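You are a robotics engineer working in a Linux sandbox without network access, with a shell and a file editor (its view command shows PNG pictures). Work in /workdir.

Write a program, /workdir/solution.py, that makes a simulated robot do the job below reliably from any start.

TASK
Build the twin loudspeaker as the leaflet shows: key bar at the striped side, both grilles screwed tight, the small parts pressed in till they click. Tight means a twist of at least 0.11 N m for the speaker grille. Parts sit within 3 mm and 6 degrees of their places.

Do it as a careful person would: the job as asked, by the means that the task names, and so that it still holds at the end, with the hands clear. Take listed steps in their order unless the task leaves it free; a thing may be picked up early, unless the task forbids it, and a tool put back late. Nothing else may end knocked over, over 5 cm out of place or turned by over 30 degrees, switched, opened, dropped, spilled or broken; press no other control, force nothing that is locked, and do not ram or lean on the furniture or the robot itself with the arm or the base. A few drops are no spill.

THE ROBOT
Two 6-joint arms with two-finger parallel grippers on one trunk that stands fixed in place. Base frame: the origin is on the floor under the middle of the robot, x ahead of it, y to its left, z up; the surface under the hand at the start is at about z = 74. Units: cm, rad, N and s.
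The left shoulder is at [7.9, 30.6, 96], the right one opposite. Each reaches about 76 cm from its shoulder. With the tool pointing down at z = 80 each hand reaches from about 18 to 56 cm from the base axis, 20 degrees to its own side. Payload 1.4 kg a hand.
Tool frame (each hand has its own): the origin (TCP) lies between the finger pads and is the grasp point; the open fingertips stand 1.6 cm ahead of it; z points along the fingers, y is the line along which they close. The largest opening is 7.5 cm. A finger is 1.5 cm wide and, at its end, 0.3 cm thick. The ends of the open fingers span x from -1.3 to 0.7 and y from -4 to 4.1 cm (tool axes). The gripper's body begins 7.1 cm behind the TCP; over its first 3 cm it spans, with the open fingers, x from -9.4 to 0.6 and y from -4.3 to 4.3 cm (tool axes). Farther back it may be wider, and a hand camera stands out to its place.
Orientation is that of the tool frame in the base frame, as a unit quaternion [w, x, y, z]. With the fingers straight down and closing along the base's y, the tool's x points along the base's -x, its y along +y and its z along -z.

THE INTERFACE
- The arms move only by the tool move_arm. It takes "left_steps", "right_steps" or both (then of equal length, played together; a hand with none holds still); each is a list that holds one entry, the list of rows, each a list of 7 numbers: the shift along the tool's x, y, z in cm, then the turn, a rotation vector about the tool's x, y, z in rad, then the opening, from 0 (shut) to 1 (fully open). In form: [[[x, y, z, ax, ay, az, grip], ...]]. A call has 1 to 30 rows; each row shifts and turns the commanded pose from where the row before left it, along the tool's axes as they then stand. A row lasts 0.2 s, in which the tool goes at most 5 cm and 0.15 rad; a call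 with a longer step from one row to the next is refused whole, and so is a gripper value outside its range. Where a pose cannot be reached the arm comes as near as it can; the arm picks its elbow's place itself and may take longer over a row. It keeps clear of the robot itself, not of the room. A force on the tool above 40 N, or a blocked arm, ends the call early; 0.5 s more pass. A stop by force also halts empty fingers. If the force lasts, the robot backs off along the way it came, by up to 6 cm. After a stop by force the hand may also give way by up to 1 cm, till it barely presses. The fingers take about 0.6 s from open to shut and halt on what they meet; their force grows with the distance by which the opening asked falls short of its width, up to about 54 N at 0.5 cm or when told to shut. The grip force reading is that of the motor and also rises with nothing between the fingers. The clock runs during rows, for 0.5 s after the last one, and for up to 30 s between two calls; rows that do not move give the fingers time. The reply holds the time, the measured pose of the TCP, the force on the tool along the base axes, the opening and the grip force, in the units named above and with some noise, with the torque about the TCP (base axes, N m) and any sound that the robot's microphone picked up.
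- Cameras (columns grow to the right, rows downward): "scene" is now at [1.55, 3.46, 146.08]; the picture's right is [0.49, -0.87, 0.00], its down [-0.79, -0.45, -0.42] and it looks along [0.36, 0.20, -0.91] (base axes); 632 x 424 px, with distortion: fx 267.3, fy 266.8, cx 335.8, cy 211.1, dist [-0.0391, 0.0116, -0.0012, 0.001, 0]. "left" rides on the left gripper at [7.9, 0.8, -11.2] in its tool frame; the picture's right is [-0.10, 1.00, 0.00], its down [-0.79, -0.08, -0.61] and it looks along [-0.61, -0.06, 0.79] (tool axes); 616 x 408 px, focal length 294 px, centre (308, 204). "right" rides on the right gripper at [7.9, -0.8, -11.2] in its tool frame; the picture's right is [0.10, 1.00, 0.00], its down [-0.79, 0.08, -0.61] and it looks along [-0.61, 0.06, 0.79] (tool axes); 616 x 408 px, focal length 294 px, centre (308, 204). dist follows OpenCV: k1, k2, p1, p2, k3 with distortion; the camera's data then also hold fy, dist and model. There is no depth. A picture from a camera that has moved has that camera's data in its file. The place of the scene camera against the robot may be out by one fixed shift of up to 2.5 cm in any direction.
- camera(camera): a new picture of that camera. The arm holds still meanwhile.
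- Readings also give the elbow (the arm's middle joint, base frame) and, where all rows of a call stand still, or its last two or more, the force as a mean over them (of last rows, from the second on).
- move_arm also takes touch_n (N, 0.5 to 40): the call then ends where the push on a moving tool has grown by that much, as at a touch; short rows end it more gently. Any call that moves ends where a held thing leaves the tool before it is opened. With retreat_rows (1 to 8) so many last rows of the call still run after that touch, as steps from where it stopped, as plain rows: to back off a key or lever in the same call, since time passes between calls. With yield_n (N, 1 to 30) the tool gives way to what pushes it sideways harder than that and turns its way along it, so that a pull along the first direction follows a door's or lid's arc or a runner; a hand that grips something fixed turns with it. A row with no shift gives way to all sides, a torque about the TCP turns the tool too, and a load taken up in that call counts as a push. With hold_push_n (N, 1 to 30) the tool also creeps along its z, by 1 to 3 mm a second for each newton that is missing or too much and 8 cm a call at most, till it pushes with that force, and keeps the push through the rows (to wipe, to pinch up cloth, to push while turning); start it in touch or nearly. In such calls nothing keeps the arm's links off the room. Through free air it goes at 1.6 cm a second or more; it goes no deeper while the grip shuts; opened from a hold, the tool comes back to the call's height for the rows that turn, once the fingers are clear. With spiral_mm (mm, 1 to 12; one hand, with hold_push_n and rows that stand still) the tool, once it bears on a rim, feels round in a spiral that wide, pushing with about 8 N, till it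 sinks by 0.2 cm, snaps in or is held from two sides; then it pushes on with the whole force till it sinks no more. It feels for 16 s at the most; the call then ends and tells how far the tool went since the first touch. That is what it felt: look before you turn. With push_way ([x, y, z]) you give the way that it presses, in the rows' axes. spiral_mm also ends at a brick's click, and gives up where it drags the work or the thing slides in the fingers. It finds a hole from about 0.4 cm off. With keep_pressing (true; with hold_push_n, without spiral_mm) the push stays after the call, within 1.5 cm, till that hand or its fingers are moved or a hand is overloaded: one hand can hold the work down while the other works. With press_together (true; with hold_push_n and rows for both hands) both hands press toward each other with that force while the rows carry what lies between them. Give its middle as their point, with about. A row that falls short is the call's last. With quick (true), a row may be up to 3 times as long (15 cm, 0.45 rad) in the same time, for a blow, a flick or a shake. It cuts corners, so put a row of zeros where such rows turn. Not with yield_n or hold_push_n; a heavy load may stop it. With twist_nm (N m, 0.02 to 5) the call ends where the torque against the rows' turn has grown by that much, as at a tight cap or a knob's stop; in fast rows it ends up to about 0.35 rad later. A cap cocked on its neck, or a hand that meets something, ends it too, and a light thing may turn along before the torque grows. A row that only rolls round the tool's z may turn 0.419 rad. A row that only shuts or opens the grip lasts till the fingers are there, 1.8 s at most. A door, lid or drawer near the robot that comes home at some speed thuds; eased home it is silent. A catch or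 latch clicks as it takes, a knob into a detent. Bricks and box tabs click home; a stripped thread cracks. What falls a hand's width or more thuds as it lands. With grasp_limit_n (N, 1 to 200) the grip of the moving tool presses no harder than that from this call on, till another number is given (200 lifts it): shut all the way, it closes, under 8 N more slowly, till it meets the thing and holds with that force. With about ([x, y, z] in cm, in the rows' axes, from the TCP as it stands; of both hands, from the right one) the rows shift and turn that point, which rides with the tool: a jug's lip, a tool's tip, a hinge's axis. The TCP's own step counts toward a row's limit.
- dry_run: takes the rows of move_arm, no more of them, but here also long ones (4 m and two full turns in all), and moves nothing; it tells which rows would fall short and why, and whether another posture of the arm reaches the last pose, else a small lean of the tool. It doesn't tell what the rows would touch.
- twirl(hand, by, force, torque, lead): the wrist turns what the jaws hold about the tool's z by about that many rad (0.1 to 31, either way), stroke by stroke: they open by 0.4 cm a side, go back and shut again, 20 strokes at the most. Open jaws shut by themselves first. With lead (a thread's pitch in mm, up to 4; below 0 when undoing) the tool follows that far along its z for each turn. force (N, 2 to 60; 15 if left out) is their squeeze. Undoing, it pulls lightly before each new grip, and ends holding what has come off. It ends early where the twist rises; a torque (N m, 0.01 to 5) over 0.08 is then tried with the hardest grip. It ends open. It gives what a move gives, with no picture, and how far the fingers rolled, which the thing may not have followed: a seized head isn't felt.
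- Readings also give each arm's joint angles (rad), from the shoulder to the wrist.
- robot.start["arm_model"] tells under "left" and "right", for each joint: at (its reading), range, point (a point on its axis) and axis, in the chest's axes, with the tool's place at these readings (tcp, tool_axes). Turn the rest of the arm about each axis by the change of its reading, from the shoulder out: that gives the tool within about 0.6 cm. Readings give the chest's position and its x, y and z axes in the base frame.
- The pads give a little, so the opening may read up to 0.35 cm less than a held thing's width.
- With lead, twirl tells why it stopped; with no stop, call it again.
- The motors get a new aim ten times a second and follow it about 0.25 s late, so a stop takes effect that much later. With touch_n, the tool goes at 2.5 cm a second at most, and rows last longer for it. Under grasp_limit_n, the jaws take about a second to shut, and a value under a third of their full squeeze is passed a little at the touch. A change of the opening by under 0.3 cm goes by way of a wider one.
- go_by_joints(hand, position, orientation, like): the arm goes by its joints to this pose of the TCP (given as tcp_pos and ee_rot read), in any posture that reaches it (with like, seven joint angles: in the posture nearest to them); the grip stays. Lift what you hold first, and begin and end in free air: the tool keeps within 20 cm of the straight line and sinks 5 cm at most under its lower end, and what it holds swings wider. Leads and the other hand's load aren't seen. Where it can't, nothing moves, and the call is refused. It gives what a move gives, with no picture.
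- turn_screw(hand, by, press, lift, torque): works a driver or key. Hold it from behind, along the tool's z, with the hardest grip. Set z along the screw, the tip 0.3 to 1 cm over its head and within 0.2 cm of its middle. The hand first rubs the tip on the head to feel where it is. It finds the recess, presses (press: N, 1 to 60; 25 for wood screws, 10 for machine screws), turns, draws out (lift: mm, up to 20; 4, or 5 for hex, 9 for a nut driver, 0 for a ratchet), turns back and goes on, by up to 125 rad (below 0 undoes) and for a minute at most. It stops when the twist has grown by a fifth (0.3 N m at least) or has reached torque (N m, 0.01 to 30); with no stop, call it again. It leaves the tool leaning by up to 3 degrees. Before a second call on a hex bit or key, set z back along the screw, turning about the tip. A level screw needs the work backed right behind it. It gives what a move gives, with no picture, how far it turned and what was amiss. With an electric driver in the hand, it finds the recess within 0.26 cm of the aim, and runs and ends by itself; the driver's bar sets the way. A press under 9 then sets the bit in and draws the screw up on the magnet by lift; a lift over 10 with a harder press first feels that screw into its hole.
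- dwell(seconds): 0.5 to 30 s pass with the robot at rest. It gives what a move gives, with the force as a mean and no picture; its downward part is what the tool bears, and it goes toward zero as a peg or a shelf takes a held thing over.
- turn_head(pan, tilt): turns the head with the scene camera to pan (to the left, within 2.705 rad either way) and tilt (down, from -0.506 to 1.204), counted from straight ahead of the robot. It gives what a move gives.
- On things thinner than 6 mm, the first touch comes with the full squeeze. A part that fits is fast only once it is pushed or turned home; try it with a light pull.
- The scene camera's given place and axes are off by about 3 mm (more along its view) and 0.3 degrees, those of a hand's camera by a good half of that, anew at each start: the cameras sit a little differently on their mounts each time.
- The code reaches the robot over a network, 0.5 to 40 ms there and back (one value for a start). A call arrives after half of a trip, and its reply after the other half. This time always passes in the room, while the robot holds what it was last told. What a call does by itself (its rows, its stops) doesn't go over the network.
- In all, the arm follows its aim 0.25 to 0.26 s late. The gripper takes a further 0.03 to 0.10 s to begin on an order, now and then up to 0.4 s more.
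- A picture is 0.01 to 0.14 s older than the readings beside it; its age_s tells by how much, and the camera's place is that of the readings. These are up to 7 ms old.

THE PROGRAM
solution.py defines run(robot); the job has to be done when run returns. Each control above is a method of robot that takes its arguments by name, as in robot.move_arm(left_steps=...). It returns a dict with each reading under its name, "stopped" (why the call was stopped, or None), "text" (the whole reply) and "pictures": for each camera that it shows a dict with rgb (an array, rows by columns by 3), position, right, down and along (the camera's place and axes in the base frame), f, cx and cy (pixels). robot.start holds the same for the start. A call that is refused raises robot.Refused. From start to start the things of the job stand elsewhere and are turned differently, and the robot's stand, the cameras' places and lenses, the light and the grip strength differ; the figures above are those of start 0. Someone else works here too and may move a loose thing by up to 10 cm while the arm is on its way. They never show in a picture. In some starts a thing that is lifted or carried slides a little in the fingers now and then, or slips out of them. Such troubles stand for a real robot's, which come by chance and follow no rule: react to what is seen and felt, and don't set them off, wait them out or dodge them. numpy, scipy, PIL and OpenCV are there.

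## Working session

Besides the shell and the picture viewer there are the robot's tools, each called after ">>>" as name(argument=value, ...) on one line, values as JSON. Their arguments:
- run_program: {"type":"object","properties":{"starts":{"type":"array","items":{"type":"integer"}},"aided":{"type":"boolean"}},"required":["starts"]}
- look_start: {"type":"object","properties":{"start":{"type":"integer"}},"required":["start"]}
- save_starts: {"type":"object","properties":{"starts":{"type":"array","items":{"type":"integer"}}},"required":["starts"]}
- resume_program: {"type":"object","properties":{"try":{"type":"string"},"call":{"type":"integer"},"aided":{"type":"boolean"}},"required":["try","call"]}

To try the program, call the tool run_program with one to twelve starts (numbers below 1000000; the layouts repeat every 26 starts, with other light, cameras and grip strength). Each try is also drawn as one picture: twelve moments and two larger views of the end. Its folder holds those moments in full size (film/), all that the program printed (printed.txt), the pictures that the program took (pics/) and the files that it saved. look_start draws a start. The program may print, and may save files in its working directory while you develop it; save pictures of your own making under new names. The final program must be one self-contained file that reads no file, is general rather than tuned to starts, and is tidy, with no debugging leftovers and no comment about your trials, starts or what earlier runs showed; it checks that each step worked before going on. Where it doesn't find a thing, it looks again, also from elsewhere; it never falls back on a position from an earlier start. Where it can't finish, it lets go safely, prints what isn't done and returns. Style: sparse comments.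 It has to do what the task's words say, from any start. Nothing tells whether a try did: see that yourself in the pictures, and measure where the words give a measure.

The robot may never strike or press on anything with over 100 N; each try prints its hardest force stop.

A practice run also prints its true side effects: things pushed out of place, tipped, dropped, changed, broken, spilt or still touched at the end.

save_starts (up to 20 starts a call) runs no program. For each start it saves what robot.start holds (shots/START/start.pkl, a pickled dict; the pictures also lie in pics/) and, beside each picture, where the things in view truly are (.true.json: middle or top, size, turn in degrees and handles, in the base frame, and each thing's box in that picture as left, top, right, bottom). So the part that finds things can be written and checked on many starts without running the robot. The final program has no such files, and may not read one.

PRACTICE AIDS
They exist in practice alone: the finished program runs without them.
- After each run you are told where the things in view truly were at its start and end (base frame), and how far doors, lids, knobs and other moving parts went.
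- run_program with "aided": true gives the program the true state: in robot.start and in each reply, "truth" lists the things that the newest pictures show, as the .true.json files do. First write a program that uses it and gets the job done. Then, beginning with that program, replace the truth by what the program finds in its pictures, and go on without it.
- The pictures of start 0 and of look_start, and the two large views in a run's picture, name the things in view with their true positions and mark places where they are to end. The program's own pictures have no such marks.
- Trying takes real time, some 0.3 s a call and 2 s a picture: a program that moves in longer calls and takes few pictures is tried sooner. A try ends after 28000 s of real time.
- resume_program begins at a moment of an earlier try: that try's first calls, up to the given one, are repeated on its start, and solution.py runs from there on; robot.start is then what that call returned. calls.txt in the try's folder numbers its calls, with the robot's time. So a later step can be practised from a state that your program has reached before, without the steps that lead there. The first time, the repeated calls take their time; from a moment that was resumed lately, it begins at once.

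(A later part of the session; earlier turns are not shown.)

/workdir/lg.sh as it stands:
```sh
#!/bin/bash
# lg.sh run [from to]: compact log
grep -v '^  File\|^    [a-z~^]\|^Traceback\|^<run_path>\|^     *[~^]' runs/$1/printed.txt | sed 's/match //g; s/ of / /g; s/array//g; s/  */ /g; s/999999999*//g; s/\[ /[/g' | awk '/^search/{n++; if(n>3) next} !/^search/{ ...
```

```bash
cd /workdir && cat src/l_handle.py
```

```text
# ---------------------------------------------------------------- picking, placing and pressing

STEP, TURN_OPENING, THREAD = 0.13, 6.8, 3 * PI


def say(*words, **options):
    pass


class Handler(Planner):
    def move_to(self, arm, pose, speed=0.5):
        path = arm.line(pose)
        if path is None or not arm.lead(path, speed=speed):
            raise Trouble("the %s arm can't go straight on" % arm.side)

    def recognise(self, view, thing):
        if not (self.confirm(view, thing) if thing.name in SMALL and thing.parent is None else self.observe(view, thing).good):
            raise Lost(thing)

    def doubt_distance(self, view, thing):
        """An outstretched arm is less well known, so let the thing's size in the picture tell how far off it is."""
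        stretch = ramp(bearing(view.owner, thing.centre)[1], 55, 63)
        self.belief.loosen_along(thing.at, 0.7 * stretch * unit(thing.centre - view.cam.p))
        thing.stir(0.15 * stretch, 0)

    def see_hosts(self, view, host):
        """Observe the case and what is built into it, up to host."""
        fits = [self.observe(view, t) for t in lineage(host)]
        say("   hosts", fits, [round(f.surprise) for f in fits], end="")
        if max(f.count for f in fits) > 25 and not any(f.good for f in fits) \
                and not any(self.follow(view, t) for t in lineage(host) if t.name in LARGE):
            raise Lost(lineage(host)[0])

    def grasp(self, thing, grip, force):
        arm, up = grip.arm, way_out(thing.pose.R @ grip.tool.R)
        arm.grip = grip.opening / OPEN
        self.travel(arm, (thing.pose @ grip.tool).shifted(3 * up), True)
        view = arm.view()
        if thing.parent is None:
            self.see_large(view)
            self.doubt_distance(view, thing)
        else:
            self.see_hosts(view, thing.parent)
        self.recognise(view, thing)
        point, slack = grip.tool.inv(grip.point), (grip.opening - grip.width) / 2
        if slack < 0.55:
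            high = (thing.pose @ grip.tool).shifted(1.2 * up)
            self.move_to(arm, high)
            arm.settle(high, [0.4 * slack, 0.4 * slack, 0.3], point=point, turn=0.02)
            arm.glide(thing.pose(grip.point) + 0.25 * up - arm.tool(point), point)
        else:
            self.move_to(arm, (thing.pose @ grip.tool).shifted(0.35 * up))
        within = 0.07 if thing.kind.size < 4 else 0.12
        for again in range(3):
            arm.settle(thing.pose @ grip.tool, within, point=point, turn=0.02)
            if again < 2:
                self.observe(arm.view(), thing)
                if np.abs(arm.tool(point) - thing.pose(grip.point)).max() < 1.3 * within:
                    break
        miss = arm.tool(point) - thing.pose(grip.point)
        say("  grip miss", arm.tool.R.T @ miss * 10, end="")
        if norm(miss) > 0.45:
            raise Lost(thing)
        arm.set_grip(0, 6, grasp_limit_n=force)
        say("  width", arm.width, "of", grip.width, arm.reply[arm.side + "_gripper_force"], self.robot.n)
        if not -0.4 < arm.width - grip.width < 0.3 or arm.width < 0.1:
            arm.set_grip(grip.opening, 3)
            raise Lost(thing)

    def square_up(self, thing, grip):
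        """The pads centre the thing and square it."""
        self.belief.loosen(thing.at, [0.04, 0.15, 0.03, 0.03, 0.015, 0.03 * bool(thing.kind.period)])
        local, way = thing.local, grip.tool.R[:, 1]
        rows = [np.r_[0, 1, 0, np.cross(local.R @ grip.point, [0, 1, 0])]]
        miss = [-local(grip.point)[1]]
        for axis in [UP] + [np.cross(UP, way)] * bool(thing.kind.period):
            rows.append(np.r_[0, 0, 0, np.cross(local.R @ axis, [0, 1, 0])])
            miss.append(-(local.R @ axis)[1])
        self.belief.know(self.belief.rows((thing.at, np.array(rows))), np.array(miss), [0.02, 0.015, 0.01][:len(rows)])

    def pick(self, thing, grip):
        arm = grip.arm
        self.failed_grips.append((arm, thing.pose @ grip.tool))
        self.grasp(thing, grip, 50 if thing.kind.mass > 0.1 else 25)
        self.failed_grips.pop()
        thing.attach(arm)
        thing.shape, arm.held, arm.hold, arm.load = thing.kind.shape, thing, grip, thing.kind.mass
        self.square_up(thing, grip)
        arm.glide(1.2 * UP, thing.local.p)
        self.belief.loosen(thing.at, [0.03, 0.005, 0.03, 0.005, 0.03, 0.005])

    def let_go(self, arm, opening, host=None, push=0.0):
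        """Ease off to a light push, open, and draw up."""
        if arm.held:
            arm.unload(host)
        arm.bear(push, [0, 0, TIP])
        arm.set_grip(opening, 3)
        arm.glide(1.2 * way_out(arm.tool.R), [0, 0, TIP])
        self.rise(arm, 1.5)

    def look_held(self, arm, host=None):
        """Look at the held thing, which may have slid between the pads, and at where it goes. Tells whether all is well."""
        view, thing = arm.view(), arm.held
        if host is None:
            self.see_large(view)
        else:
            self.see_hosts(view, host)
        others = self.covers(view, thing.centre, thing.kind.radius, thing)
        fit, kept = thing.sight(view, others, 0.35), self.belief.P.copy()
        if not fit.good or fit.match < 0.75 or fit.surprise > 15:
            for across, swing in ((0.06, 0.12), (0.4, 0.25))[:1 if fit.good else 2]:
                self.belief.loosen(thing.at, [across, 0.01, across, 0.01, swing, 0.01])
                self.belief.loosen_along(thing.at, 0.4 * arm.tool.R[2] * [1, 0, 1])
                slid = thing.sight(view, others)
                if slid.good and slid.match > max(fit.match + 0.15, 0.55 if fit.good else 0.48):
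                    say("   SLID", fit, end="")
                    fit = slid
                    break
            else:
                self.belief.P = kept
        if fit.good:
            thing.accept(view, fit)
        shown, whole = (view.outline(thing.shape, thing.pose, behind)[3].sum() for behind in (others, ()))
        say("   held", fit, "%.0f" % fit.surprise, thing.local.p, np.degrees(rotv(thing.pose.R)), "" if fit.good else "shown %.0f/%.0f" % (shown, whole), self.robot.n)
        return fit.good or shown < 0.65 * whole

    def carry(self, arm, goal, height, host=None):
        """Bring the held thing to a height over its goal, and look."""
        obstacles = self.obstacles()
        pts, room = self.carried_points(arm)
        tool = goal @ arm.held.local.inv
        while height < 8 and self.clearance(tool.shifted(height * UP)(pts), room, obstacles) < 0.9:
            height += 0.5
        q = arm.joints(tool, 0.0)
        if q is None:
            raise Trouble("out of reach")
        self.travel(arm, self.raised(arm, q, height), True)
        self.look_held(arm, host)

    def set_down(self, arm, place):
        grip, thing = arm.hold, arm.held
        self.carry(arm, place.pose, 2.0)
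        foot, level = thing.local(thing.kind.centre * [1, 1, 0]), place.pose @ thing.local.inv
        pts, room = arm.points(grip.width)
        for share in np.linspace(0, 1, 5):
            R = rotm(share * (place.pose @ grip.tool).minus(level)[3:]) @ level.R
            tool = Pose(level(foot) - R @ foot, R)
            tool.p[2] += TABLE - tool(thing.local(thing.kind.hull))[:, 2].min() if share else 0
            spare = (tool(pts)[:, 2] - room).min() - TABLE
            if spare > -0.12:
                break
        tool.p[2] += max(-spare - 0.1, 0)
        self.move_to(arm, tool.shifted(0.5 * UP))
        arm.settle(tool.shifted(0.3 * UP), [0.4, 0.4, 0.15], point=foot, turn=0.012)
        arm.glide((tool(foot)[2] - arm.tool(foot)[2] - 0.3) * UP, foot)
        say('  set down', (arm.tool(foot) - tool(foot)) * 10, np.degrees(rotv(thing.pose.R @ place.pose.R.T)))
        self.let_go(arm, place.opening)
        turn = wrap(heading(thing.pose.R @ grip.tool.R) - heading(place.pose.R @ grip.tool.R))
        thing.put(thing.kind.resting(*thing.centre[:2], rz(turn) @ place.pose.R), 0.3)
        self.recognise(arm.view(), thing)

    def rake(self, thing):
        """Draw a part that is too far off for a grip nearer, and see where it has got to."""
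        plan = self.raking(thing)
        for _ in range(3):
            arm, hover = plan[:2]
            arm.grip = 0.0
            self.travel(arm, hover.shifted(3.5 * UP), True)
            self.observe(arm.view(), thing, 0.35)
            plan = self.raking(thing)
            if plan is None:
                break
            if plan[0] is arm and norm(plan[1].minus(hover)[3:]) < 0.3:
                self.draw(thing, *plan)
                break
        arm.set_grip(OPEN)
        thing.sure = False
        self.inspect(19)

    def draw(self, thing, arm, tool, tip, behind):
        back, obstacles, way = -rz(bearing(arm, thing.centre)[0])[:, 0], self.obstacles(thing), 2.5
        while way < 6 and min(self.hand_gap(arm, tool.shifted((way + 1) * back - 0.5 * UP), 0, obstacles, False),
                              self.room_at([(thing.centre + (way + 1) * back)[:2]], thing)[0] - thing.kind.radius) > 0.3:
            way += 1
        over = tool.shifted((thing.pose(thing.kind.hull)[:, 2].max() + 0.5 - tool(tip)[2]) * UP)
        self.move_to(arm, over.shifted(0.3 * UP))
        arm.settle(over, 0.2, point=tip, turn=0.04)
        arm.glide(tool(tip) - arm.tool(tip) - 0.2 * UP, tip)
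        say("rake", thing, behind, "pitch %.0f" % np.degrees(np.arccos(-tool.R[2, 2])), tip, "depth %.1f" % ((thing.centre - tool(tip)) @ back), way, arm.tool(tip) - tool(tip), arm.force, self.robot.n)
        push = 2.5 if behind else 3.5
        arm.bear(push, tip)
        arm.lead(arm.line(tool.shifted(way * back)) or [arm.q], push, speed=0.15)
        say("  drawn", arm.tool(tip) - tool(tip), arm.force, self.robot.n)
        arm.bear(0, tip)
        self.rise(arm, 4)
        thing.put(thing.pose.shifted((way - 1.5 if behind else 0.4 * way) * back), 1.0)

    def look_past(self, arm, over, host):
        """A large part hides where it goes, so hold it aside, to the left and right, and look."""
        pts, room = self.carried_points(arm)
        for side in (2.5, -2.5):
            for back in (3.5, 2.0, 0.0):
                pose = over.shifted(side * over.R[:, 1] + back * unit(over.R[:, 0] * [1, 1, 0]))
                if arm.line(pose) and self.clearance(pose(pts), room, self.obstacles()) > 0.6:
                    self.move_to(arm, pose)
                    self.look_held(arm, host)
                    break

    def lay_in(self, arm, host, local):
        """Lead a plate corner first into its seat, up against both walls, and lay it down."""
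        def spot(height, inset):
            return host.pose(local(corner + [-side * inset, inset, height]))

        def tool(pose, height, inset):
            return (host.pose @ pose @ thing.local.inv).shifted(spot(height, inset) - spot(0, 0))

        thing = arm.held
        for side in (1, -1, 1, -1):
            corner = np.array([10.94 * side, -5.44, 0])
            tipped = local @ Pose(corner, rotm([0.046, 0.023 * side, 0])) @ Pose(-corner)
            for again in range(2):
                point, q = thing.local(corner), arm.joints(tool(tipped, 0.33, -0.11), 0.0)
                if q is None:
                    raise Trouble("out of reach")
                q[SMOOTH] += np.linalg.solve(arm.leverage(q, point)[:3, SMOOTH], spot(1.0, 0.25) - spot(0.33, -0.11))
                if not again:
                    self.move_to(arm, arm.model(q)[0], 0.25)
                arm.settle(arm.model(q)[0], [0.1, 0.1, 0.15], point=point, turn=np.array([0.01, 0.01, 0.007]))
                if not again and not self.look_held(arm, host):
                    raise Trouble("the %s has shifted in the fingers" % thing.name)
            for height, inset in ((0.33, 0.25), (0.33, -0.28), (-0.05, -0.28)):
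                arm.glide(spot(height, inset) - thing.pose(corner), point)
                say("  corner", (local.inv(host.pose.inv(thing.pose(corner))) - corner) * [-10 * side, 10, 10], np.degrees((host.pose.inv @ thing.pose).minus(local)[3:]), self.robot.n)
            self.move_to(arm, tool(local, -0.1, -0.15), 0.15)
            arm.bear(2, thing.local.p)
            off = (host.pose.inv @ thing.pose).minus(local)
            say("  laid", off[:3] * 10, np.degrees(off[3:]), arm.force, self.robot.n)
            if off[2] + 10.94 * abs(off[4]) + 5.44 * abs(off[3]) < 0.38:
                return
            self.move_to(arm, tool(local, 1.4, 0), 0.25)
            host.stir(0.1, 0.008)
            self.look_held(arm, host)
        raise Trouble("the %s doesn't go in" % thing.name)

    def enter(self, arm, place, seat, local):
        """Lead the held thing into its seat as far as the fingers let it."""
        thing, host, clicks = arm.held, seat.host, arm.clicks

        def goal(height):
            return (host.pose @ local @ thing.local.inv).shifted(height * UP)

        def miss():
            return thing.pose.minus(host.pose @ local)

        def gone_in(force):
            """The readings run ahead of the hand by 0.3 mm for each newton that it presses."""
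            return arm.clicks > clicks or miss()[2] < seat.depth - min(0.35, 0.5 * (seat.depth - max(low, 0.15 * bool(seat.press)))) - 0.03 * force

        self.carry(arm, host.pose @ local, seat.depth + 1.5, host)
        if norm(thing.local.inv.minus(arm.hold.tool) * [1, 1, 1, 4, 4, 4]) > 0.6:
            arm.hold.tool = thing.local.inv
            anew = self.place(arm.hold, host.pose @ local, self.obstacles(thing), seat.short + 0.1)
            if anew is None or pitch_of(goal(0).R) > seat.lean + 0.4:
                raise Trouble("the %s has shifted in the fingers" % thing.name)
            place.short, place.opening = anew.short, anew.opening
        if thing.name in LARGE:
            self.look_past(arm, goal(seat.depth + 0.9), host)
            return self.lay_in(arm, host, local)
        low = max(seat.depth - 0.75, place.short - 0.15)
        fine, lean = np.clip(0.7 * seat.play, 0.05, 0.1), 0.022 if thing.kind.size < 4.5 else 0.012
        turn = np.array([lean, lean, np.clip(0.5 * seat.play / thing.kind.radius, 0.005, 0.02) if thing.kind.period else 0.1])
        self.move_to(arm, goal(seat.depth + 0.6))
        away = unit((place.pose.p - arm.tool(arm.mount.p)) * [1, 1, 0])
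        for aside in np.outer([0, 0, -0.12, 0.12, -0.24, 0.24], away):
            for again in range(3):
                arm.settle(goal(seat.depth + 0.25).shifted(aside), [fine, fine, 0.11], point=thing.local.p, turn=turn)
                if again < 2:
                    seen = self.look_held(arm, host)
                    if again and not seen:
                        raise Trouble("the %s has shifted in the fingers" % thing.name)
                    if seen and np.abs(miss()[:2] - aside[:2]).max() < 1.2 * fine and (np.abs(miss()[3:]) < 1.3 * turn).all():
                        break
            say("  aligned", miss()[:3] * 10, np.degrees(miss()[3:]), self.robot.n)
            arm.glide(low * UP + aside - miss()[:3], thing.local.p)
            say("  lowered", miss()[:3] * 10, np.degrees(miss()[3:]), "to", low * 10, self.robot.n)
            for force in (0, 4, 7) if seat.press else (0, 3.5):
                if force:
                    arm.bear(force, thing.local.p)
                    say("  urged", force, miss()[:3] * 10, self.robot.n)
                inside = place.short > seat.depth - 0.3 or gone_in(force)
                if inside:
                    break
            else:
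                arm.bear(0.5, thing.local.p)
                self.belief.loosen(thing.at, [0.03, 0.005, 0.03, 0.005, 0.005, 0.005])
                lineage(host)[0].stir(0.04, 0.003)
                self.look_held(arm, host)
                inside = gone_in(2)
            if inside:
                if miss()[2] > place.short + 0.9:
                    self.move_to(arm, goal(place.short + 0.3).shifted(miss()[:3] * [0.5, 0.5, 0]), 0.15)
                if low > place.short and miss()[2] > place.short + 0.1 * bool(force):
                    arm.glide((place.short - 0.2 - miss()[2]) * UP, thing.local.p)
                    say("  down", miss()[:3] * 10, np.degrees(miss()[3:]), self.robot.n)
                return
            if seat.play < 0.1 and 0 < miss()[2] - seat.depth < 0.4:
                self.belief.loosen_along(thing.at, 0.15 * unit(thing.local.p - arm.mount.p))
                self.belief.know((thing.errors() - carried(host.pose.p, thing.pose.p) @ host.errors())[2:3],
                                 [seat.depth - miss()[2]], [0.05])
            say("  blocked", miss()[:3] * 10, np.degrees(miss()[3:]), self.robot.n)
            arm.glide((seat.depth + 0.35 - miss()[2]) * UP, thing.local.p)
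        raise Trouble("the %s doesn't go in" % thing.name)

    def insert(self, arm, place, seat):
        """Leave the held thing in its seat: a grille with a first turn, a part that clicks in pushed as far as the fingers go."""
        thing, clicks = arm.held, arm.clicks
        thing.home = seat.host.pose.inv @ place.pose
        self.enter(arm, place, seat, thing.home)
        for force in (3,) if not seat.press or place.short > 0.05 else (6, 12, 18):
            if arm.clicks == clicks:
                arm.bear(force, thing.local.p)
                say("  bore", force, thing.pose.minus(seat.host.pose @ thing.home)[:3] * 10, arm.force, self.robot.n)
        if seat.thread:
            thing.turned = self.stroke(arm, thing, 1, most=9)[0]
        elif arm.clicks > clicks:
            self.let_go(arm, place.opening, seat.host, 3.0)
        else:
            if seat.press and thing.pose.minus(seat.pose)[2] < 0.25:
                arm.bear(0, thing.local.p)
                arm.glide(0.15 * UP, thing.local.p)
            self.let_go(arm, place.opening, seat.host)
        thing.clicked = arm.clicks > clicks
        thing.shape = SEATED.get(thing.name, thing.shape)

    def make_fast(self, arm, thing, seat):
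        """Screw or press home a part that lies in its seat, and check it."""
        if seat.thread:
            arm = self.screw(thing, seat)
        for again in range(3 * bool(seat.press)):
            if not thing.clicked:
                self.check_seated(arm, thing, seat, 0.6 * seat.depth)
            elif again:
                break
            arm = self.press(thing, seat)
        if seat.press and not thing.clicked:
            raise Trouble("the %s doesn't click" % thing.name)
        self.check_seated(arm, thing, seat)

    def locate(self, thing):
        """Pin down a part on the case by looking from several sides."""
        eyes, good = [], 0
        self.belief.reset(thing.at, [0.4, 0.4, 0.5, 0.15, 0.15, 0.15 * bool(thing.kind.period) + 0.01])
        while good < 3:
            view = len(eyes) < 5 and self.look_at(thing.centre, 16 + thing.kind.size / 2, eyes, thing)
            if not view:
                raise Lost(thing)
            eyes.append(view.cam.p)
            self.see_hosts(view, thing.parent)
            if not good:
                others, matches, starts = self.covers(view, thing.centre, thing.kind.radius, thing), [], (thing.local, thing.home)
                for thing.local in starts:
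                    matches.append(thing.sight(view, others).match)
                thing.local = starts[np.argmax(matches)]
            fit = self.observe(view, thing, 0.5)
            good += fit.good
            say("  locate", fit, thing.local.p, np.degrees(rotv(thing.local.R)), self.robot.n)

    @staticmethod
    def in_line(thing, proud, local=None):
        local = local or thing.local
        off = local.minus(thing.home)
        angle = norm(off[3:]) if thing.kind.period else local.tilt
        return norm(off[:2]) < 0.25 and off[2] < 0.22 + proud and angle < 0.085 + 0.12 / thing.kind.size + 0.2 * proud

    def check_seated(self, arm, thing, seat, proud=0.0):
        """See that a part lies in its seat, or in line with it and so much higher at the most."""
        view, fits, local = arm.view() if arm else self.look_at(thing.centre, 20, thing=thing), [], thing.home
        if view is None:
            raise Lost(thing)
        swing = 1 / thing.kind.radius if thing.kind.period else 0.01
        snug = [0.6 * seat.play, 0.6 * seat.play, 0.04 + 0.4 * proud, 0.008 + 0.03 * proud, 0.008 + 0.03 * proud, 0.6 * seat.play * swing]
        lineage(seat.host)[0].stir(0.08, 0.006)
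        self.see_hosts(view, seat.host)
        thing.local = local.shifted((0.4 * proud - seat.thread) * UP)
        for sigma in ([0.3, 0.3, 0.4, 0.08, 0.08, 0.3 * swing], snug):
            self.belief.reset(thing.at, sigma)
            fits.append(thing.sight(view, self.covers(view, thing.centre, thing.kind.radius, thing), 0.4))
        say("  seated?", fits, [round(f.surprise) for f in fits], [((seat.host.pose.inv @ f.pose).minus(local) * [10, 10, 10, 57, 57, 57]).round(1) for f in fits], self.robot.n)
        seen = seat.host.pose.inv @ fits[0].pose
        if thing.clicked or fits[1].good and fits[0].match - fits[1].match < (0.12 if self.in_line(thing, proud, seen) else 0.03):
            return thing.accept(view, fits[1]) if proud and fits[1].good else None
        if fits[0].good:
            thing.local = seen
        self.locate(thing)
        if not self.in_line(thing, proud):
            raise Trouble("the %s sits askew" % thing.name)

    def press(self, thing, seat):
        """Push a part home with the fingertips."""
        height, span = seat.press
        spot, obstacles, options = thing.pose([0, 0, height]), self.obstacles(thing), []
        for arm in self.arms:
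            for turn in (heading(arm.tool.R), *(bearing(arm, spot)[0] + np.array(TURNS))):
                for pitch in (0.08, 0.17, 0.32, 0.46, 0.6):
                    point = np.array([np.interp(pitch, [0.08, 0.25], [0.07, 0.45]), 0, 1.54])
                    R = stance(turn, pitch)
                    tool = Pose(spot - R @ point, R)
                    cost = self.strain(arm, tool) + 0.3 * norm(tool.minus(arm.tool)[3:]) + (arm not in self.unparked)
                    options.append((cost, arm, tool, point))
        for cost, arm, tool, point in sorted(options, key=lambda o: o[0]):
            if cost < np.inf and self.hand_gap(arm, tool.shifted(-0.2 * UP), span, obstacles) > 0.1:
                break
        else:
            raise Trouble("no way to press the " + thing.name)
        arm.grip, clicks = span / OPEN, arm.clicks - thing.clicked
        if norm(tool.minus(arm.tool) * [1, 1, 0.5, 5, 5, 5]) > 3:
            self.travel(arm, tool.shifted(2.5 * UP), True)
            view = arm.view()
            self.see_hosts(view, seat.host)
            self.observe(view, thing)
        else:
            arm.set_grip(span, 3)
        tool = Pose(thing.pose([0, 0, height]) - tool.R @ point, tool.R)
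        self.move_to(arm, tool.shifted(0.6 * UP))
        arm.settle(tool.shifted(0.4 * UP), [0.08, 0.08, 0.2], point=point, turn=0.03)
        arm.glide(tool(point) - arm.tool(point) - 0.35 * UP, point)
        for force in (2, 7, 13, 20, 27):
            if arm.clicks <= clicks or force <= (13 if thing.clicked else 7):
                low = seat.pose([0, 0, height])[2] - arm.tool(point)[2]
                if force == 7 and low < -0.2:
                    arm.glide((low - 0.3) * UP, point)
                arm.bear(force, point)
                say("  pressed", force, (arm.tool(point) - seat.pose([0, 0, height])) * 10, arm.force, self.robot.n)
        arm.bear(0, point)
        arm.grip = 3 / OPEN
        self.rise(arm, 2.5)
        thing.clicked = arm.clicks > clicks
        return arm

    def sweep(self, arm, tool, thing, way, obstacles):
        """Readings that turn the tool about a grille's axis, clockwise for way 1, as far as the hand is free."""
        axis, out = thing.pose.p, []
        for angle in np.arange(20) * STEP:
            pose = Pose(axis, rz(-way * angle)) @ Pose(-axis) @ tool
            q = arm.joints(pose, 0.06)
            if q is None or out and self.hand_gap(arm, pose, TURN_OPENING, obstacles) < 0.12:
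                break
            out.append(q)
        return out

    def turning_grip(self, thing, way):
        point, _, width, reach = thing.kind.grips[0]
        spot, obstacles, best = thing.pose(point), self.obstacles(thing), (np.inf, None)
        for arm in self.arms:
            for pitch in (0, 0.17, 0.32):
                for turn in np.arange(-2.0, 2.01, STEP):
                    R = stance(bearing(arm, spot)[0] + turn, pitch)
                    tool = Pose(spot - R @ [0.05 + 0.25 * np.sin(pitch), 0, reach], R)
                    cost = 0.4 * self.strain(arm, tool) + 3 * pitch + 0.3 * (arm not in self.unparked)
                    if cost - 20 * STEP < best[0] and self.hand_gap(arm, tool, TURN_OPENING, obstacles) > 0.17:
                        steps = len(self.sweep(arm, tool, thing, way, obstacles))
                        if steps > 3 and cost - steps * STEP < best[0]:
                            best = cost - steps * STEP, Grip(arm, thing.pose.inv @ tool, point, width, 0)
        if best[1] is None:
            raise Trouble("no room to turn the grille")
        best[1].opening = TURN_OPENING
        return best[1]

    def stroke(self, arm, thing, way, fine=False, most=20):
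        """Turn the gripped grille, and let go. Tells how far it went and whether it has come tight."""
        path, point = self.sweep(arm, arm.tool, thing, way, self.obstacles(thing))[:most], arm.tool.inv(thing.centre)
        aims = [arm.neutral(b) + np.clip((b - a) / np.radians(0.1), -1, 1) * arm.friction(b) + arm.spring(b, -3 * (1 + way) / 2 * UP, point)
                for a, b in zip(path, path[1:])]
        done, tight, twists = 0, False, thing.twists
        while done < len(aims) and not tight:
            leg = aims[done:done + (1 if fine else 3)]
            done += len(leg)
            if not arm.play(leg, speed=0.4):
                break
            twists.append(way * arm.twist)
            extra = np.array(twists[-3:]) - np.median(twists[:-3] or twists)
            tight = way > 0 and len(twists) > 5 and (extra.min() > 0.1 and extra.mean() > 0.15 or extra[1:].min() > 0.26)
        say("  stroke %.0f" % np.degrees(done * STEP), np.array(twists[-12:]), arm.width, self.robot.n)
        self.let_go(arm, TURN_OPENING, self.named("baffle")[0])
        self.named("case")[0].stir(*((0.25, 0.03) if tight else (0.06, 0.005)))
        return done * STEP, tight

    def screw(self, thing, seat):
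        """Turn a grille on its collar till its twist rises. The pads slip before the case turns. Tells the last hand at it."""
        stalls = 0
        while thing.turned < THREAD + 5 and stalls < 2:
            thing.local = thing.home.shifted(-seat.thread * min(thing.turned / THREAD, 1) * UP)
            self.belief.reset(thing.at, [0.06, 0.06, 0.06, 0.01, 0.01, 0.001])
            grip = self.turning_grip(thing, 1)
            self.grasp(thing, grip, 13 if thing.turned < THREAD + 1.2 and not stalls else 19)
            more, tight = self.stroke(grip.arm, thing, 1, fine=thing.turned > THREAD - 2.6)
            thing.turned += max(more, STEP)
            say("  turned %.0f" % np.degrees(thing.turned), tight)
            if tight and thing.turned > THREAD - 1.5:
                return grip.arm
            stalls += tight
        thing.turned = min(thing.turned, THREAD) + 1
        while thing.turned > 0:
            grip = self.turning_grip(thing, -1)
            self.grasp(thing, grip, 25)
            thing.turned -= max(self.stroke(grip.arm, thing, -1)[0], STEP)
        thing.local, thing.turned, thing.twists = thing.home, 0.0, []
        raise Trouble("the grille's thread hasn't taken")
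```

```bash
cd /workdir && cp solution.py sol_048.py && python -c "
import random
r=random.SystemRandom()
s=[r.randrange(200,100000) for _ in range(16)]
print(s,[x%26 for x in s]); open('final_starts.txt','w').write(str(s))"
```

```text
[22838, 69258, 57252, 10340, 88877, 37505, 96295, 30695, 42838, 91349, 57575, 2118, 9032, 95192, 21455, 12638] [10, 20, 0, 18, 9, 13, 17, 15, 16, 11, 11, 12, 10, 6, 5, 2]
```

>>> run_program(starts=[22838,69258,57252,10340])

```text
start 22838: the program ran to its end; ended at 1872 s after 1246 calls; force stops 0; side effects: none; picture: runs/048_start22838/film.png
truly, at the start (base frame, cm): speaker case middle [53.0, 5.0, 76.5], turned -90.0 degrees; battery pack middle [41.1, 13.5, 74.9], turned -92.0 degrees; amplifier board middle [52.6, 24.8, 74.7], turned 31.0 degrees; damping pad middle [57.0, 51.3, 75.0], turned -127.0 degrees; damping pad middle [58.1, 33.7, 75.0], turned 140.0 degrees; baffle plate middle [38.8, 30.2, 74.7], turned -90.0 degrees; speaker driver middle [64.4, 12.5, 75.5], turned -70.0 degrees; speaker driver middle [34.1, 6.1, 75.5], turned -66.0 degrees; radio module middle [72.5, -21.6, 74.7], turned 112.0 degrees; push rivet middle [63.9, -18.4, 75.0], turned -106.0 degrees; push rivet middle [34.7, -25.5, 75.0], turned 165.0 degrees; push rivet middle [44.6, -0.7, 75.0], turned -73.0 degrees; push rivet middle [45.1, -39.2, 75.0], turned -4.0 degrees; speaker grille middle [43.5, -17.4, 74.6], turned -72.0 degrees; speaker grille middle [56.0, -44.7, 74.6], turned 79.0 degrees; tweeter middle [64.1, 0.1, 75.1], turned 94.0 degrees
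truly, at the end (base frame, cm): speaker case middle [35.1, 10.3, 76.5], turned -1.0 degrees; baffle plate middle [35.1, 10.2, 79.1], turned 0.0 degrees; push rivet middle [45.0, 14.6, 78.6], turned -30.0 degrees; push rivet middle [25.1, 6.0, 78.6], turned -143.0 degrees; push rivet middle [25.2, 14.8, 78.6], turned -73.0 degrees; push rivet middle [44.9, 5.8, 78.6], turned -72.0 degrees; speaker grille middle [28.7, 11.5, 79.6], turned 150.0 degrees; speaker grille middle [41.5, 11.4, 79.6], turned -35.0 degrees; tweeter middle [35.1, 13.5, 78.8], turned 92.0 degrees; bass tube middle [35.1, 9.7, 77.8], turned -117.0 degrees; red button middle [30.0, 6.5, 79.8], turned 76.0 degrees; white button middle [32.8, 6.4, 79.8], turned -12.0 degrees; yellow button middle [35.6, 6.4, 79.8], turned -143.0 degrees; volume knob middle [39.6, 6.4, 80.1], turned 99.0 degrees
The loudspeaker is built.

start 69258: the program ran to its end; ended at 2124 s after 1448 calls; force stops 0; side effects: none; picture: runs/048_start69258/film.png
truly, at the start (base frame, cm): speaker case middle [28.6, -26.1, 76.5], turned 75.0 degrees; battery pack middle [55.3, -19.3, 74.9], turned 91.0 degrees; amplifier board middle [24.9, 15.0, 74.7], turned -116.0 degrees; damping pad middle [45.0, 7.5, 75.0], turned -143.0 degrees; damping pad middle [57.2, 2.9, 75.0], turned -165.0 degrees; baffle plate middle [28.4, -1.5, 74.7], turned -34.0 degrees; speaker driver middle [33.0, -49.6, 75.5], turned 145.0 degrees; speaker driver middle [32.4, -75.7, 75.5], turned -175.0 degrees; radio module middle [21.6, -52.8, 74.7], turned -42.0 degrees; push rivet middle [50.2, -23.9, 75.0], turned -98.0 degrees; push rivet middle [43.2, -25.3, 75.0], turned 20.0 degrees; push rivet middle [39.7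, -63.2, 75.0], turned 101.0 degrees; push rivet middle [51.5, -29.0, 75.0], turned -35.0 degrees; speaker grille middle [32.1, -66.3, 74.6], turned -93.0 degrees; tweeter middle [54.0, -39.5, 75.1], turned 131.0 degrees; bass tube middle [48.7, -70.4, 75.7], turned -171.0 degrees
truly, at the end (base frame, cm): speaker case middle [42.0, 24.3, 76.5], turned 149.0 degrees; baffle plate middle [42.0, 24.4, 79.1], turned 149.0 degrees; push rivet middle [52.7, 23.1, 78.6], turned -1.0 degrees; push rivet middle [48.2, 15.5, 78.6], turned 87.0 degrees; push rivet middle [35.7, 33.2, 78.6], turned -74.0 degrees; push rivet middle [31.2, 25.6, 78.6], turned 50.0 degrees; speaker grille middle [46.9, 20.0, 79.6], turned 90.0 degrees; speaker grille middle [35.9, 26.6, 79.6], turned -124.0 degrees; tweeter middle [40.3, 21.5, 78.8], turned -133.0 degrees; bass tube middle [42.3, 24.8, 77.8], turned -12.0 degrees; red button middle [48.3, 25.0, 79.8], turned -17.0 degrees; white button middle [45.9, 26.5, 79.8], turned 13.0 degrees; yellow button middle [43.5, 27.9, 79.8], turned 177.0 degrees; volume knob middle [40.0, 30.0, 80.1], turned -1.0 degrees
Looking for the case again.
The loudspeaker is built.

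start 57252: the program ran to its end; ended at 1952 s after 1190 calls; force stops 0; side effects: none; picture: runs/048_start57252/film.png
truly, at the start (base frame, cm): speaker case middle [40.6, 34.0, 76.5], turned -96.0 degrees; battery pack middle [52.7, 60.6, 74.9], turned -41.0 degrees; amplifier board middle [21.5, 78.9, 74.7], turned 142.0 degrees; damping pad middle [45.1, 79.4, 75.0], turned 91.0 degrees; damping pad middle [23.9, 61.8, 75.0], turned 82.0 degrees; baffle plate middle [37.0, 60.2, 74.7], turned -93.0 degrees; speaker driver middle [23.2, -14.0, 75.5], turned 56.0 degrees; speaker driver middle [57.3, 17.3, 75.5], turned 113.0 degrees; radio module middle [35.6, -8.2, 74.7], turned -161.0 degrees; push rivet middle [39.2, -17.8, 75.0], turned -170.0 degrees; push rivet middle [44.7, -19.2, 75.0], turned -59.0 degrees; push rivet middle [54.2, 38.9, 75.0], turned -178.0 degrees; speaker grille middle [24.8, 15.2, 74.6], turned 76.0 degrees; speaker grille middle [21.4, -1.1, 74.6], turned 123.0 degrees; tweeter middle [30.5, -4.5, 75.1], turned -110.0 degrees; bass tube middle [61.5, 2.6, 75.7], turned 39.0 degrees
truly, at the end (base frame, cm): speaker case middle [40.7, 33.9, 76.5], turned -96.0 degrees; baffle plate middle [40.7, 34.0, 79.1], turned -96.0 degrees; push rivet middle [37.4, 44.3, 78.6], turned -88.0 degrees; push rivet middle [44.0, 23.6, 78.6], turned 8.0 degrees; push rivet middle [46.2, 43.3, 78.6], turned 170.0 degrees; push rivet middle [35.3, 24.6, 78.6], turned 110.0 degrees; speaker grille middle [42.7, 40.2, 79.6], turned -17.0 degrees; speaker grille middle [41.2, 27.5, 79.6], turned -82.0 degrees; tweeter middle [44.0, 33.6, 78.8], turned -46.0 degrees; bass tube middle [40.2, 34.0, 77.8], turned 73.0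 degrees; red button middle [37.5, 39.4, 79.8], turned 2.0 degrees; white button middle [37.2, 36.6, 79.8], turned -63.0 degrees; yellow button middle [36.9, 33.8, 79.8], turned -47.0 degrees; volume knob middle [36.5, 29.8, 80.1], turned 31.0 degrees
The loudspeaker is built.

start 10340: the program ran to its end; ended at 2171 s after 1442 calls; force stops 0; side effects: none; picture: runs/048_start10340/film.png
truly, at the start (base frame, cm): speaker case middle [54.7, 17.1, 76.5], turned -93.0 degrees; battery pack middle [46.7, 59.6, 74.9], turned 10.0 degrees; amplifier board middle [63.1, 34.2, 74.7], turned 104.0 degrees; damping pad middle [77.5, 40.6, 75.0], turned 54.0 degrees; damping pad middle [56.5, 37.7, 75.0], turned 86.0 degrees; baffle plate middle [36.3, 37.9, 74.7], turned -82.0 degrees; speaker driver middle [64.1, -36.0, 75.5], turned -154.0 degrees; speaker driver middle [42.7, -8.0, 75.5], turned -103.0 degrees; radio module middle [40.6, -29.6, 74.7], turned 116.0 degrees; push rivet middle [62.4, -18.0, 75.0], turned 144.0 degrees; push rivet middle [42.6, 21.3, 75.0], turned -64.0 degrees; push rivet middle [34.0, 19.5, 75.0], turned 11.0 degrees; push rivet middle [38.8, -0.9, 75.0], turned -70.0 degrees; speaker grille middle [44.7, -17.6, 74.6], turned 92.0 degrees; speaker grille middle [48.7, -34.4, 74.6], turned 180.0 degrees; tweeter middle [65.0, -4.9, 75.1], turned 170.0 degrees
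truly, at the end (base frame, cm): speaker case middle [33.0, -14.2, 76.5], turned -79.0 degrees; damping pad middle [37.7, -18.3, 75.6], turned 101.0 degrees; baffle plate middle [33.1, -14.2, 79.1], turned -79.0 degrees; push rivet middle [30.6, -24.8, 78.6], turned 145.0 degrees; push rivet middle [35.3, -3.6, 78.6], turned -86.0 degrees; push rivet middle [26.7, -5.3, 78.6], turned -29.0 degrees; push rivet middle [39.2, -23.0, 78.6], turned -152.0 degrees; speaker grille middle [33.0, -7.7, 79.6], turned -66.0 degrees; speaker grille middle [35.5, -20.3, 79.6], turned 26.0 degrees; tweeter middle [36.3, -13.6, 78.8], turned 175.0 degrees; bass tube middle [32.6, -14.3, 77.8], turned -67.0 degrees; red button middle [28.3, -10.1, 79.8], turned -143.0 degrees; white button middle [28.9, -12.8, 79.8], turned 130.0 degrees; yellow button middle [29.4, -15.6, 79.8], turned -3.0 degrees; volume knob middle [30.2, -19.5, 80.1], turned 6.0 degrees
Trying again: the left arm can't go straight on.
Trying again: the pad doesn't go in.
Looking for the amplifier again.
Looking for the case again.
Looking for the tube again.
The loudspeaker is built.
```

```bash
cd /workdir && for r in runs/048_*; do echo $r; ls $r; ls $r/film | tr '\n' ' '; echo; grep -c . $r/calls.txt; grep -i -o -E "click[a-z]*|snap[a-z]*|crack[a-z]*|thud[a-z]*" $r/calls.txt | sort | uniq -c; done; sed -n 100,104p runs/048_start22838/calls.txt | cut -c1-300; cat an.sh
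```

```text
runs/048_start10340
calls.txt
film
film.png
pics
printed.txt
solution.py
00_0s.png 01_71s.png 02_120s.png 03_253s.png 04_398s.png 05_696s.png 06_736s.png 07_985s.png 08_1210s.png 09_1656s.png 10_1936s.png 11_2171s.png 
1442
runs/048_start22838
calls.txt
film
film.png
pics
printed.txt
solution.py
00_0s.png 01_42s.png 02_93s.png 03_167s.png 04_270s.png 05_426s.png 06_662s.png 07_824s.png 08_1040s.png 09_1280s.png 10_1582s.png 11_1872s.png 
1246
runs/048_start57252
calls.txt
film
film.png
pics
printed.txt
solution.py
00_0s.png 01_26s.png 02_78s.png 03_167s.png 04_306s.png 05_435s.png 06_696s.png 07_956s.png 08_1176s.png 09_1374s.png 10_1693s.png 11_1952s.png 
1190
runs/048_start69258
calls.txt
film
film.png
pics
printed.txt
solution.py
00_0s.png 01_45s.png 02_93s.png 03_208s.png 04_327s.png 05_503s.png 06_733s.png 07_906s.png 08_1127s.png 09_1461s.png 10_1800s.png 11_2124s.png 
1448
100 229.1 s move_arm
101 235.0 s move_arm
102 235.7 s go_by_joints
103 235.7 s camera
104 236.6 s move_arm
#!/bin/bash
# anomalies of runs
for r in "$@"; do echo "=== $r"; W=${W:-150} ./lg.sh $r | grep -v 'heard: snap' | grep 'Trying\|Looking\|blocked\|SLID\|#\|searches\|failed\|Trouble\|Error\|bearings\|^{\|state end\|locate' | cut -c1-${W:-150}; done
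```

View /workdir/runs/048_start10340/film.png

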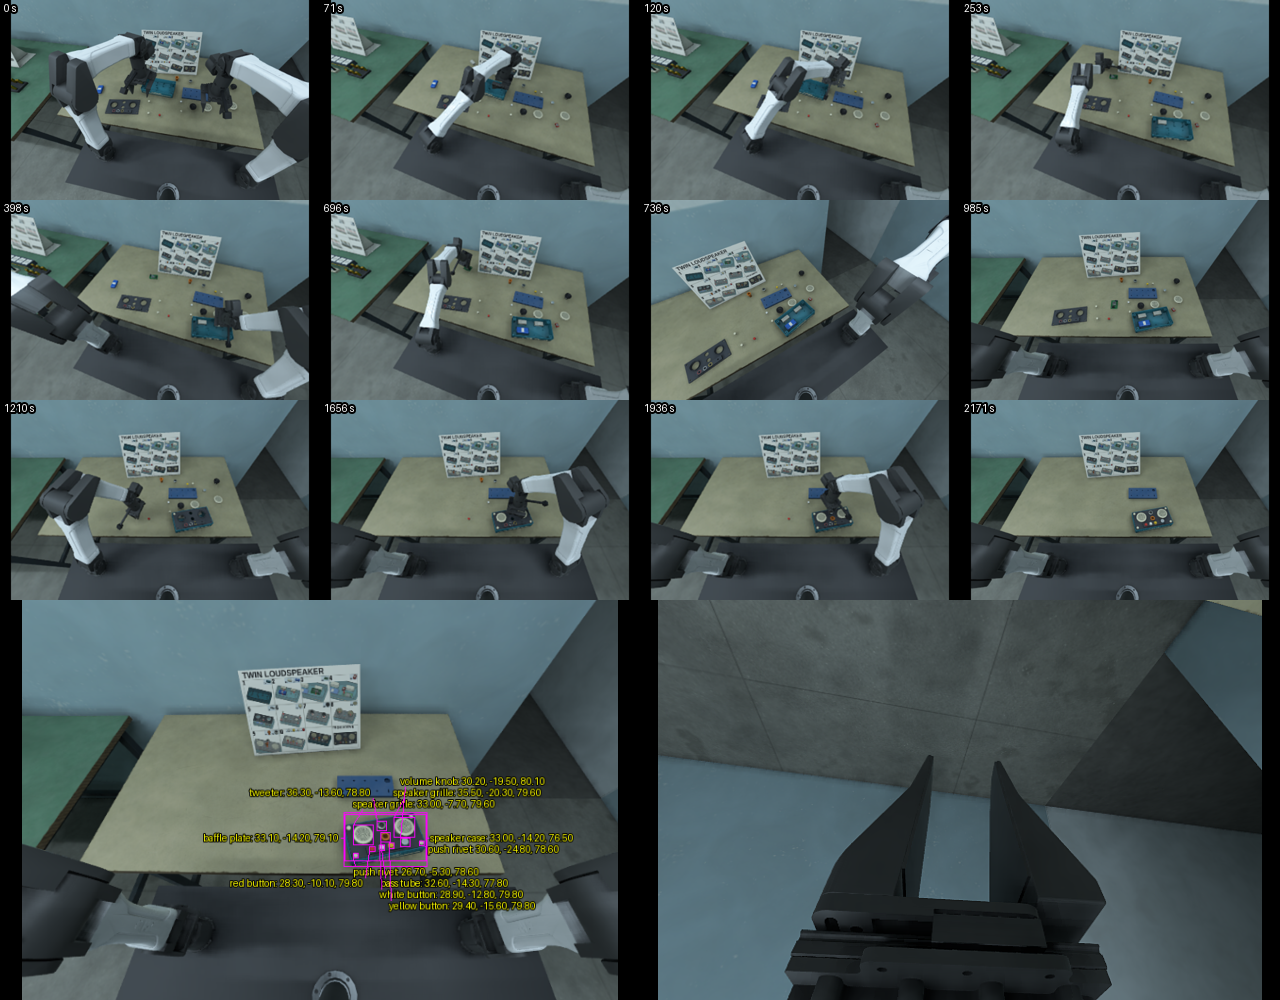

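```bash
cd /workdir && ls runs/048_start10340/pics | head -6; ls runs/048_start10340/pics | wc -l; cat > inner.py <<'E'
"""contact sheet: the last hand pictures of a run that show the open case with its blue battery"""
import sys,glob,cv2,numpy as np
rows=[]
for r in sys.argv[1:]:
    fs=[f for f in sorted(glob.glob('runs/%s/pics/*.png'%r),key=lambda f:int(f.split('/')[-1].split('_')[0])) if 'scene' not in f]
    sc=[]
    for f in fs:
        im=cv2.imread(f)[:284:2,::2]
        h=cv2.cvtColor(im,cv2.COLOR_BGR2HSV)
        green=((h[...,0]>48)&(h[...,0]<80)&(h[...,1]>120)&(h[...,2]>40))
        teal=((h[...,0]>86)&(h[...,0]<101)&(h[...,1]>120)&(h[...,2]>40))
        red=(((h[...,0]<6)|(h[...,0]>172))&(h[...,1]>120)&(h[...,2]>40))
        near=cv2.dilate(green.astype(np.uint8),np.ones((9,9)))>0
        sc.append((green.sum(),teal.sum(),(red&near).sum()))
    sc=np.array(sc)
    ok=np.nonzero((sc[:,0]>120)&(sc[:,1]>2500)&(sc[:,2]>15))[0]
    pick=ok[[int(len(ok)*0.55),int(len(ok)*0.8),-1]] if len(ok) else [0,0,0]
    row=[]
    for i in pick:
        im=cv2.imread(fs[i])[:300].copy(); cv2.putText(im,r[4:]+' '+fs[i].split('/')[-1],(5,18),0,0.55,(0,255,255),1); row.append(im)
    rows.append(np.hstack(row))
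cv2.imwrite('v/a.png',np.vstack(rows))
E
python inner.py 048_start22838 048_start69258 048_start57252 048_start10340
```

```text
000_left.json
000_left.png
000_right.json
000_right.png
000_scene.json
000_scene.png
556
```

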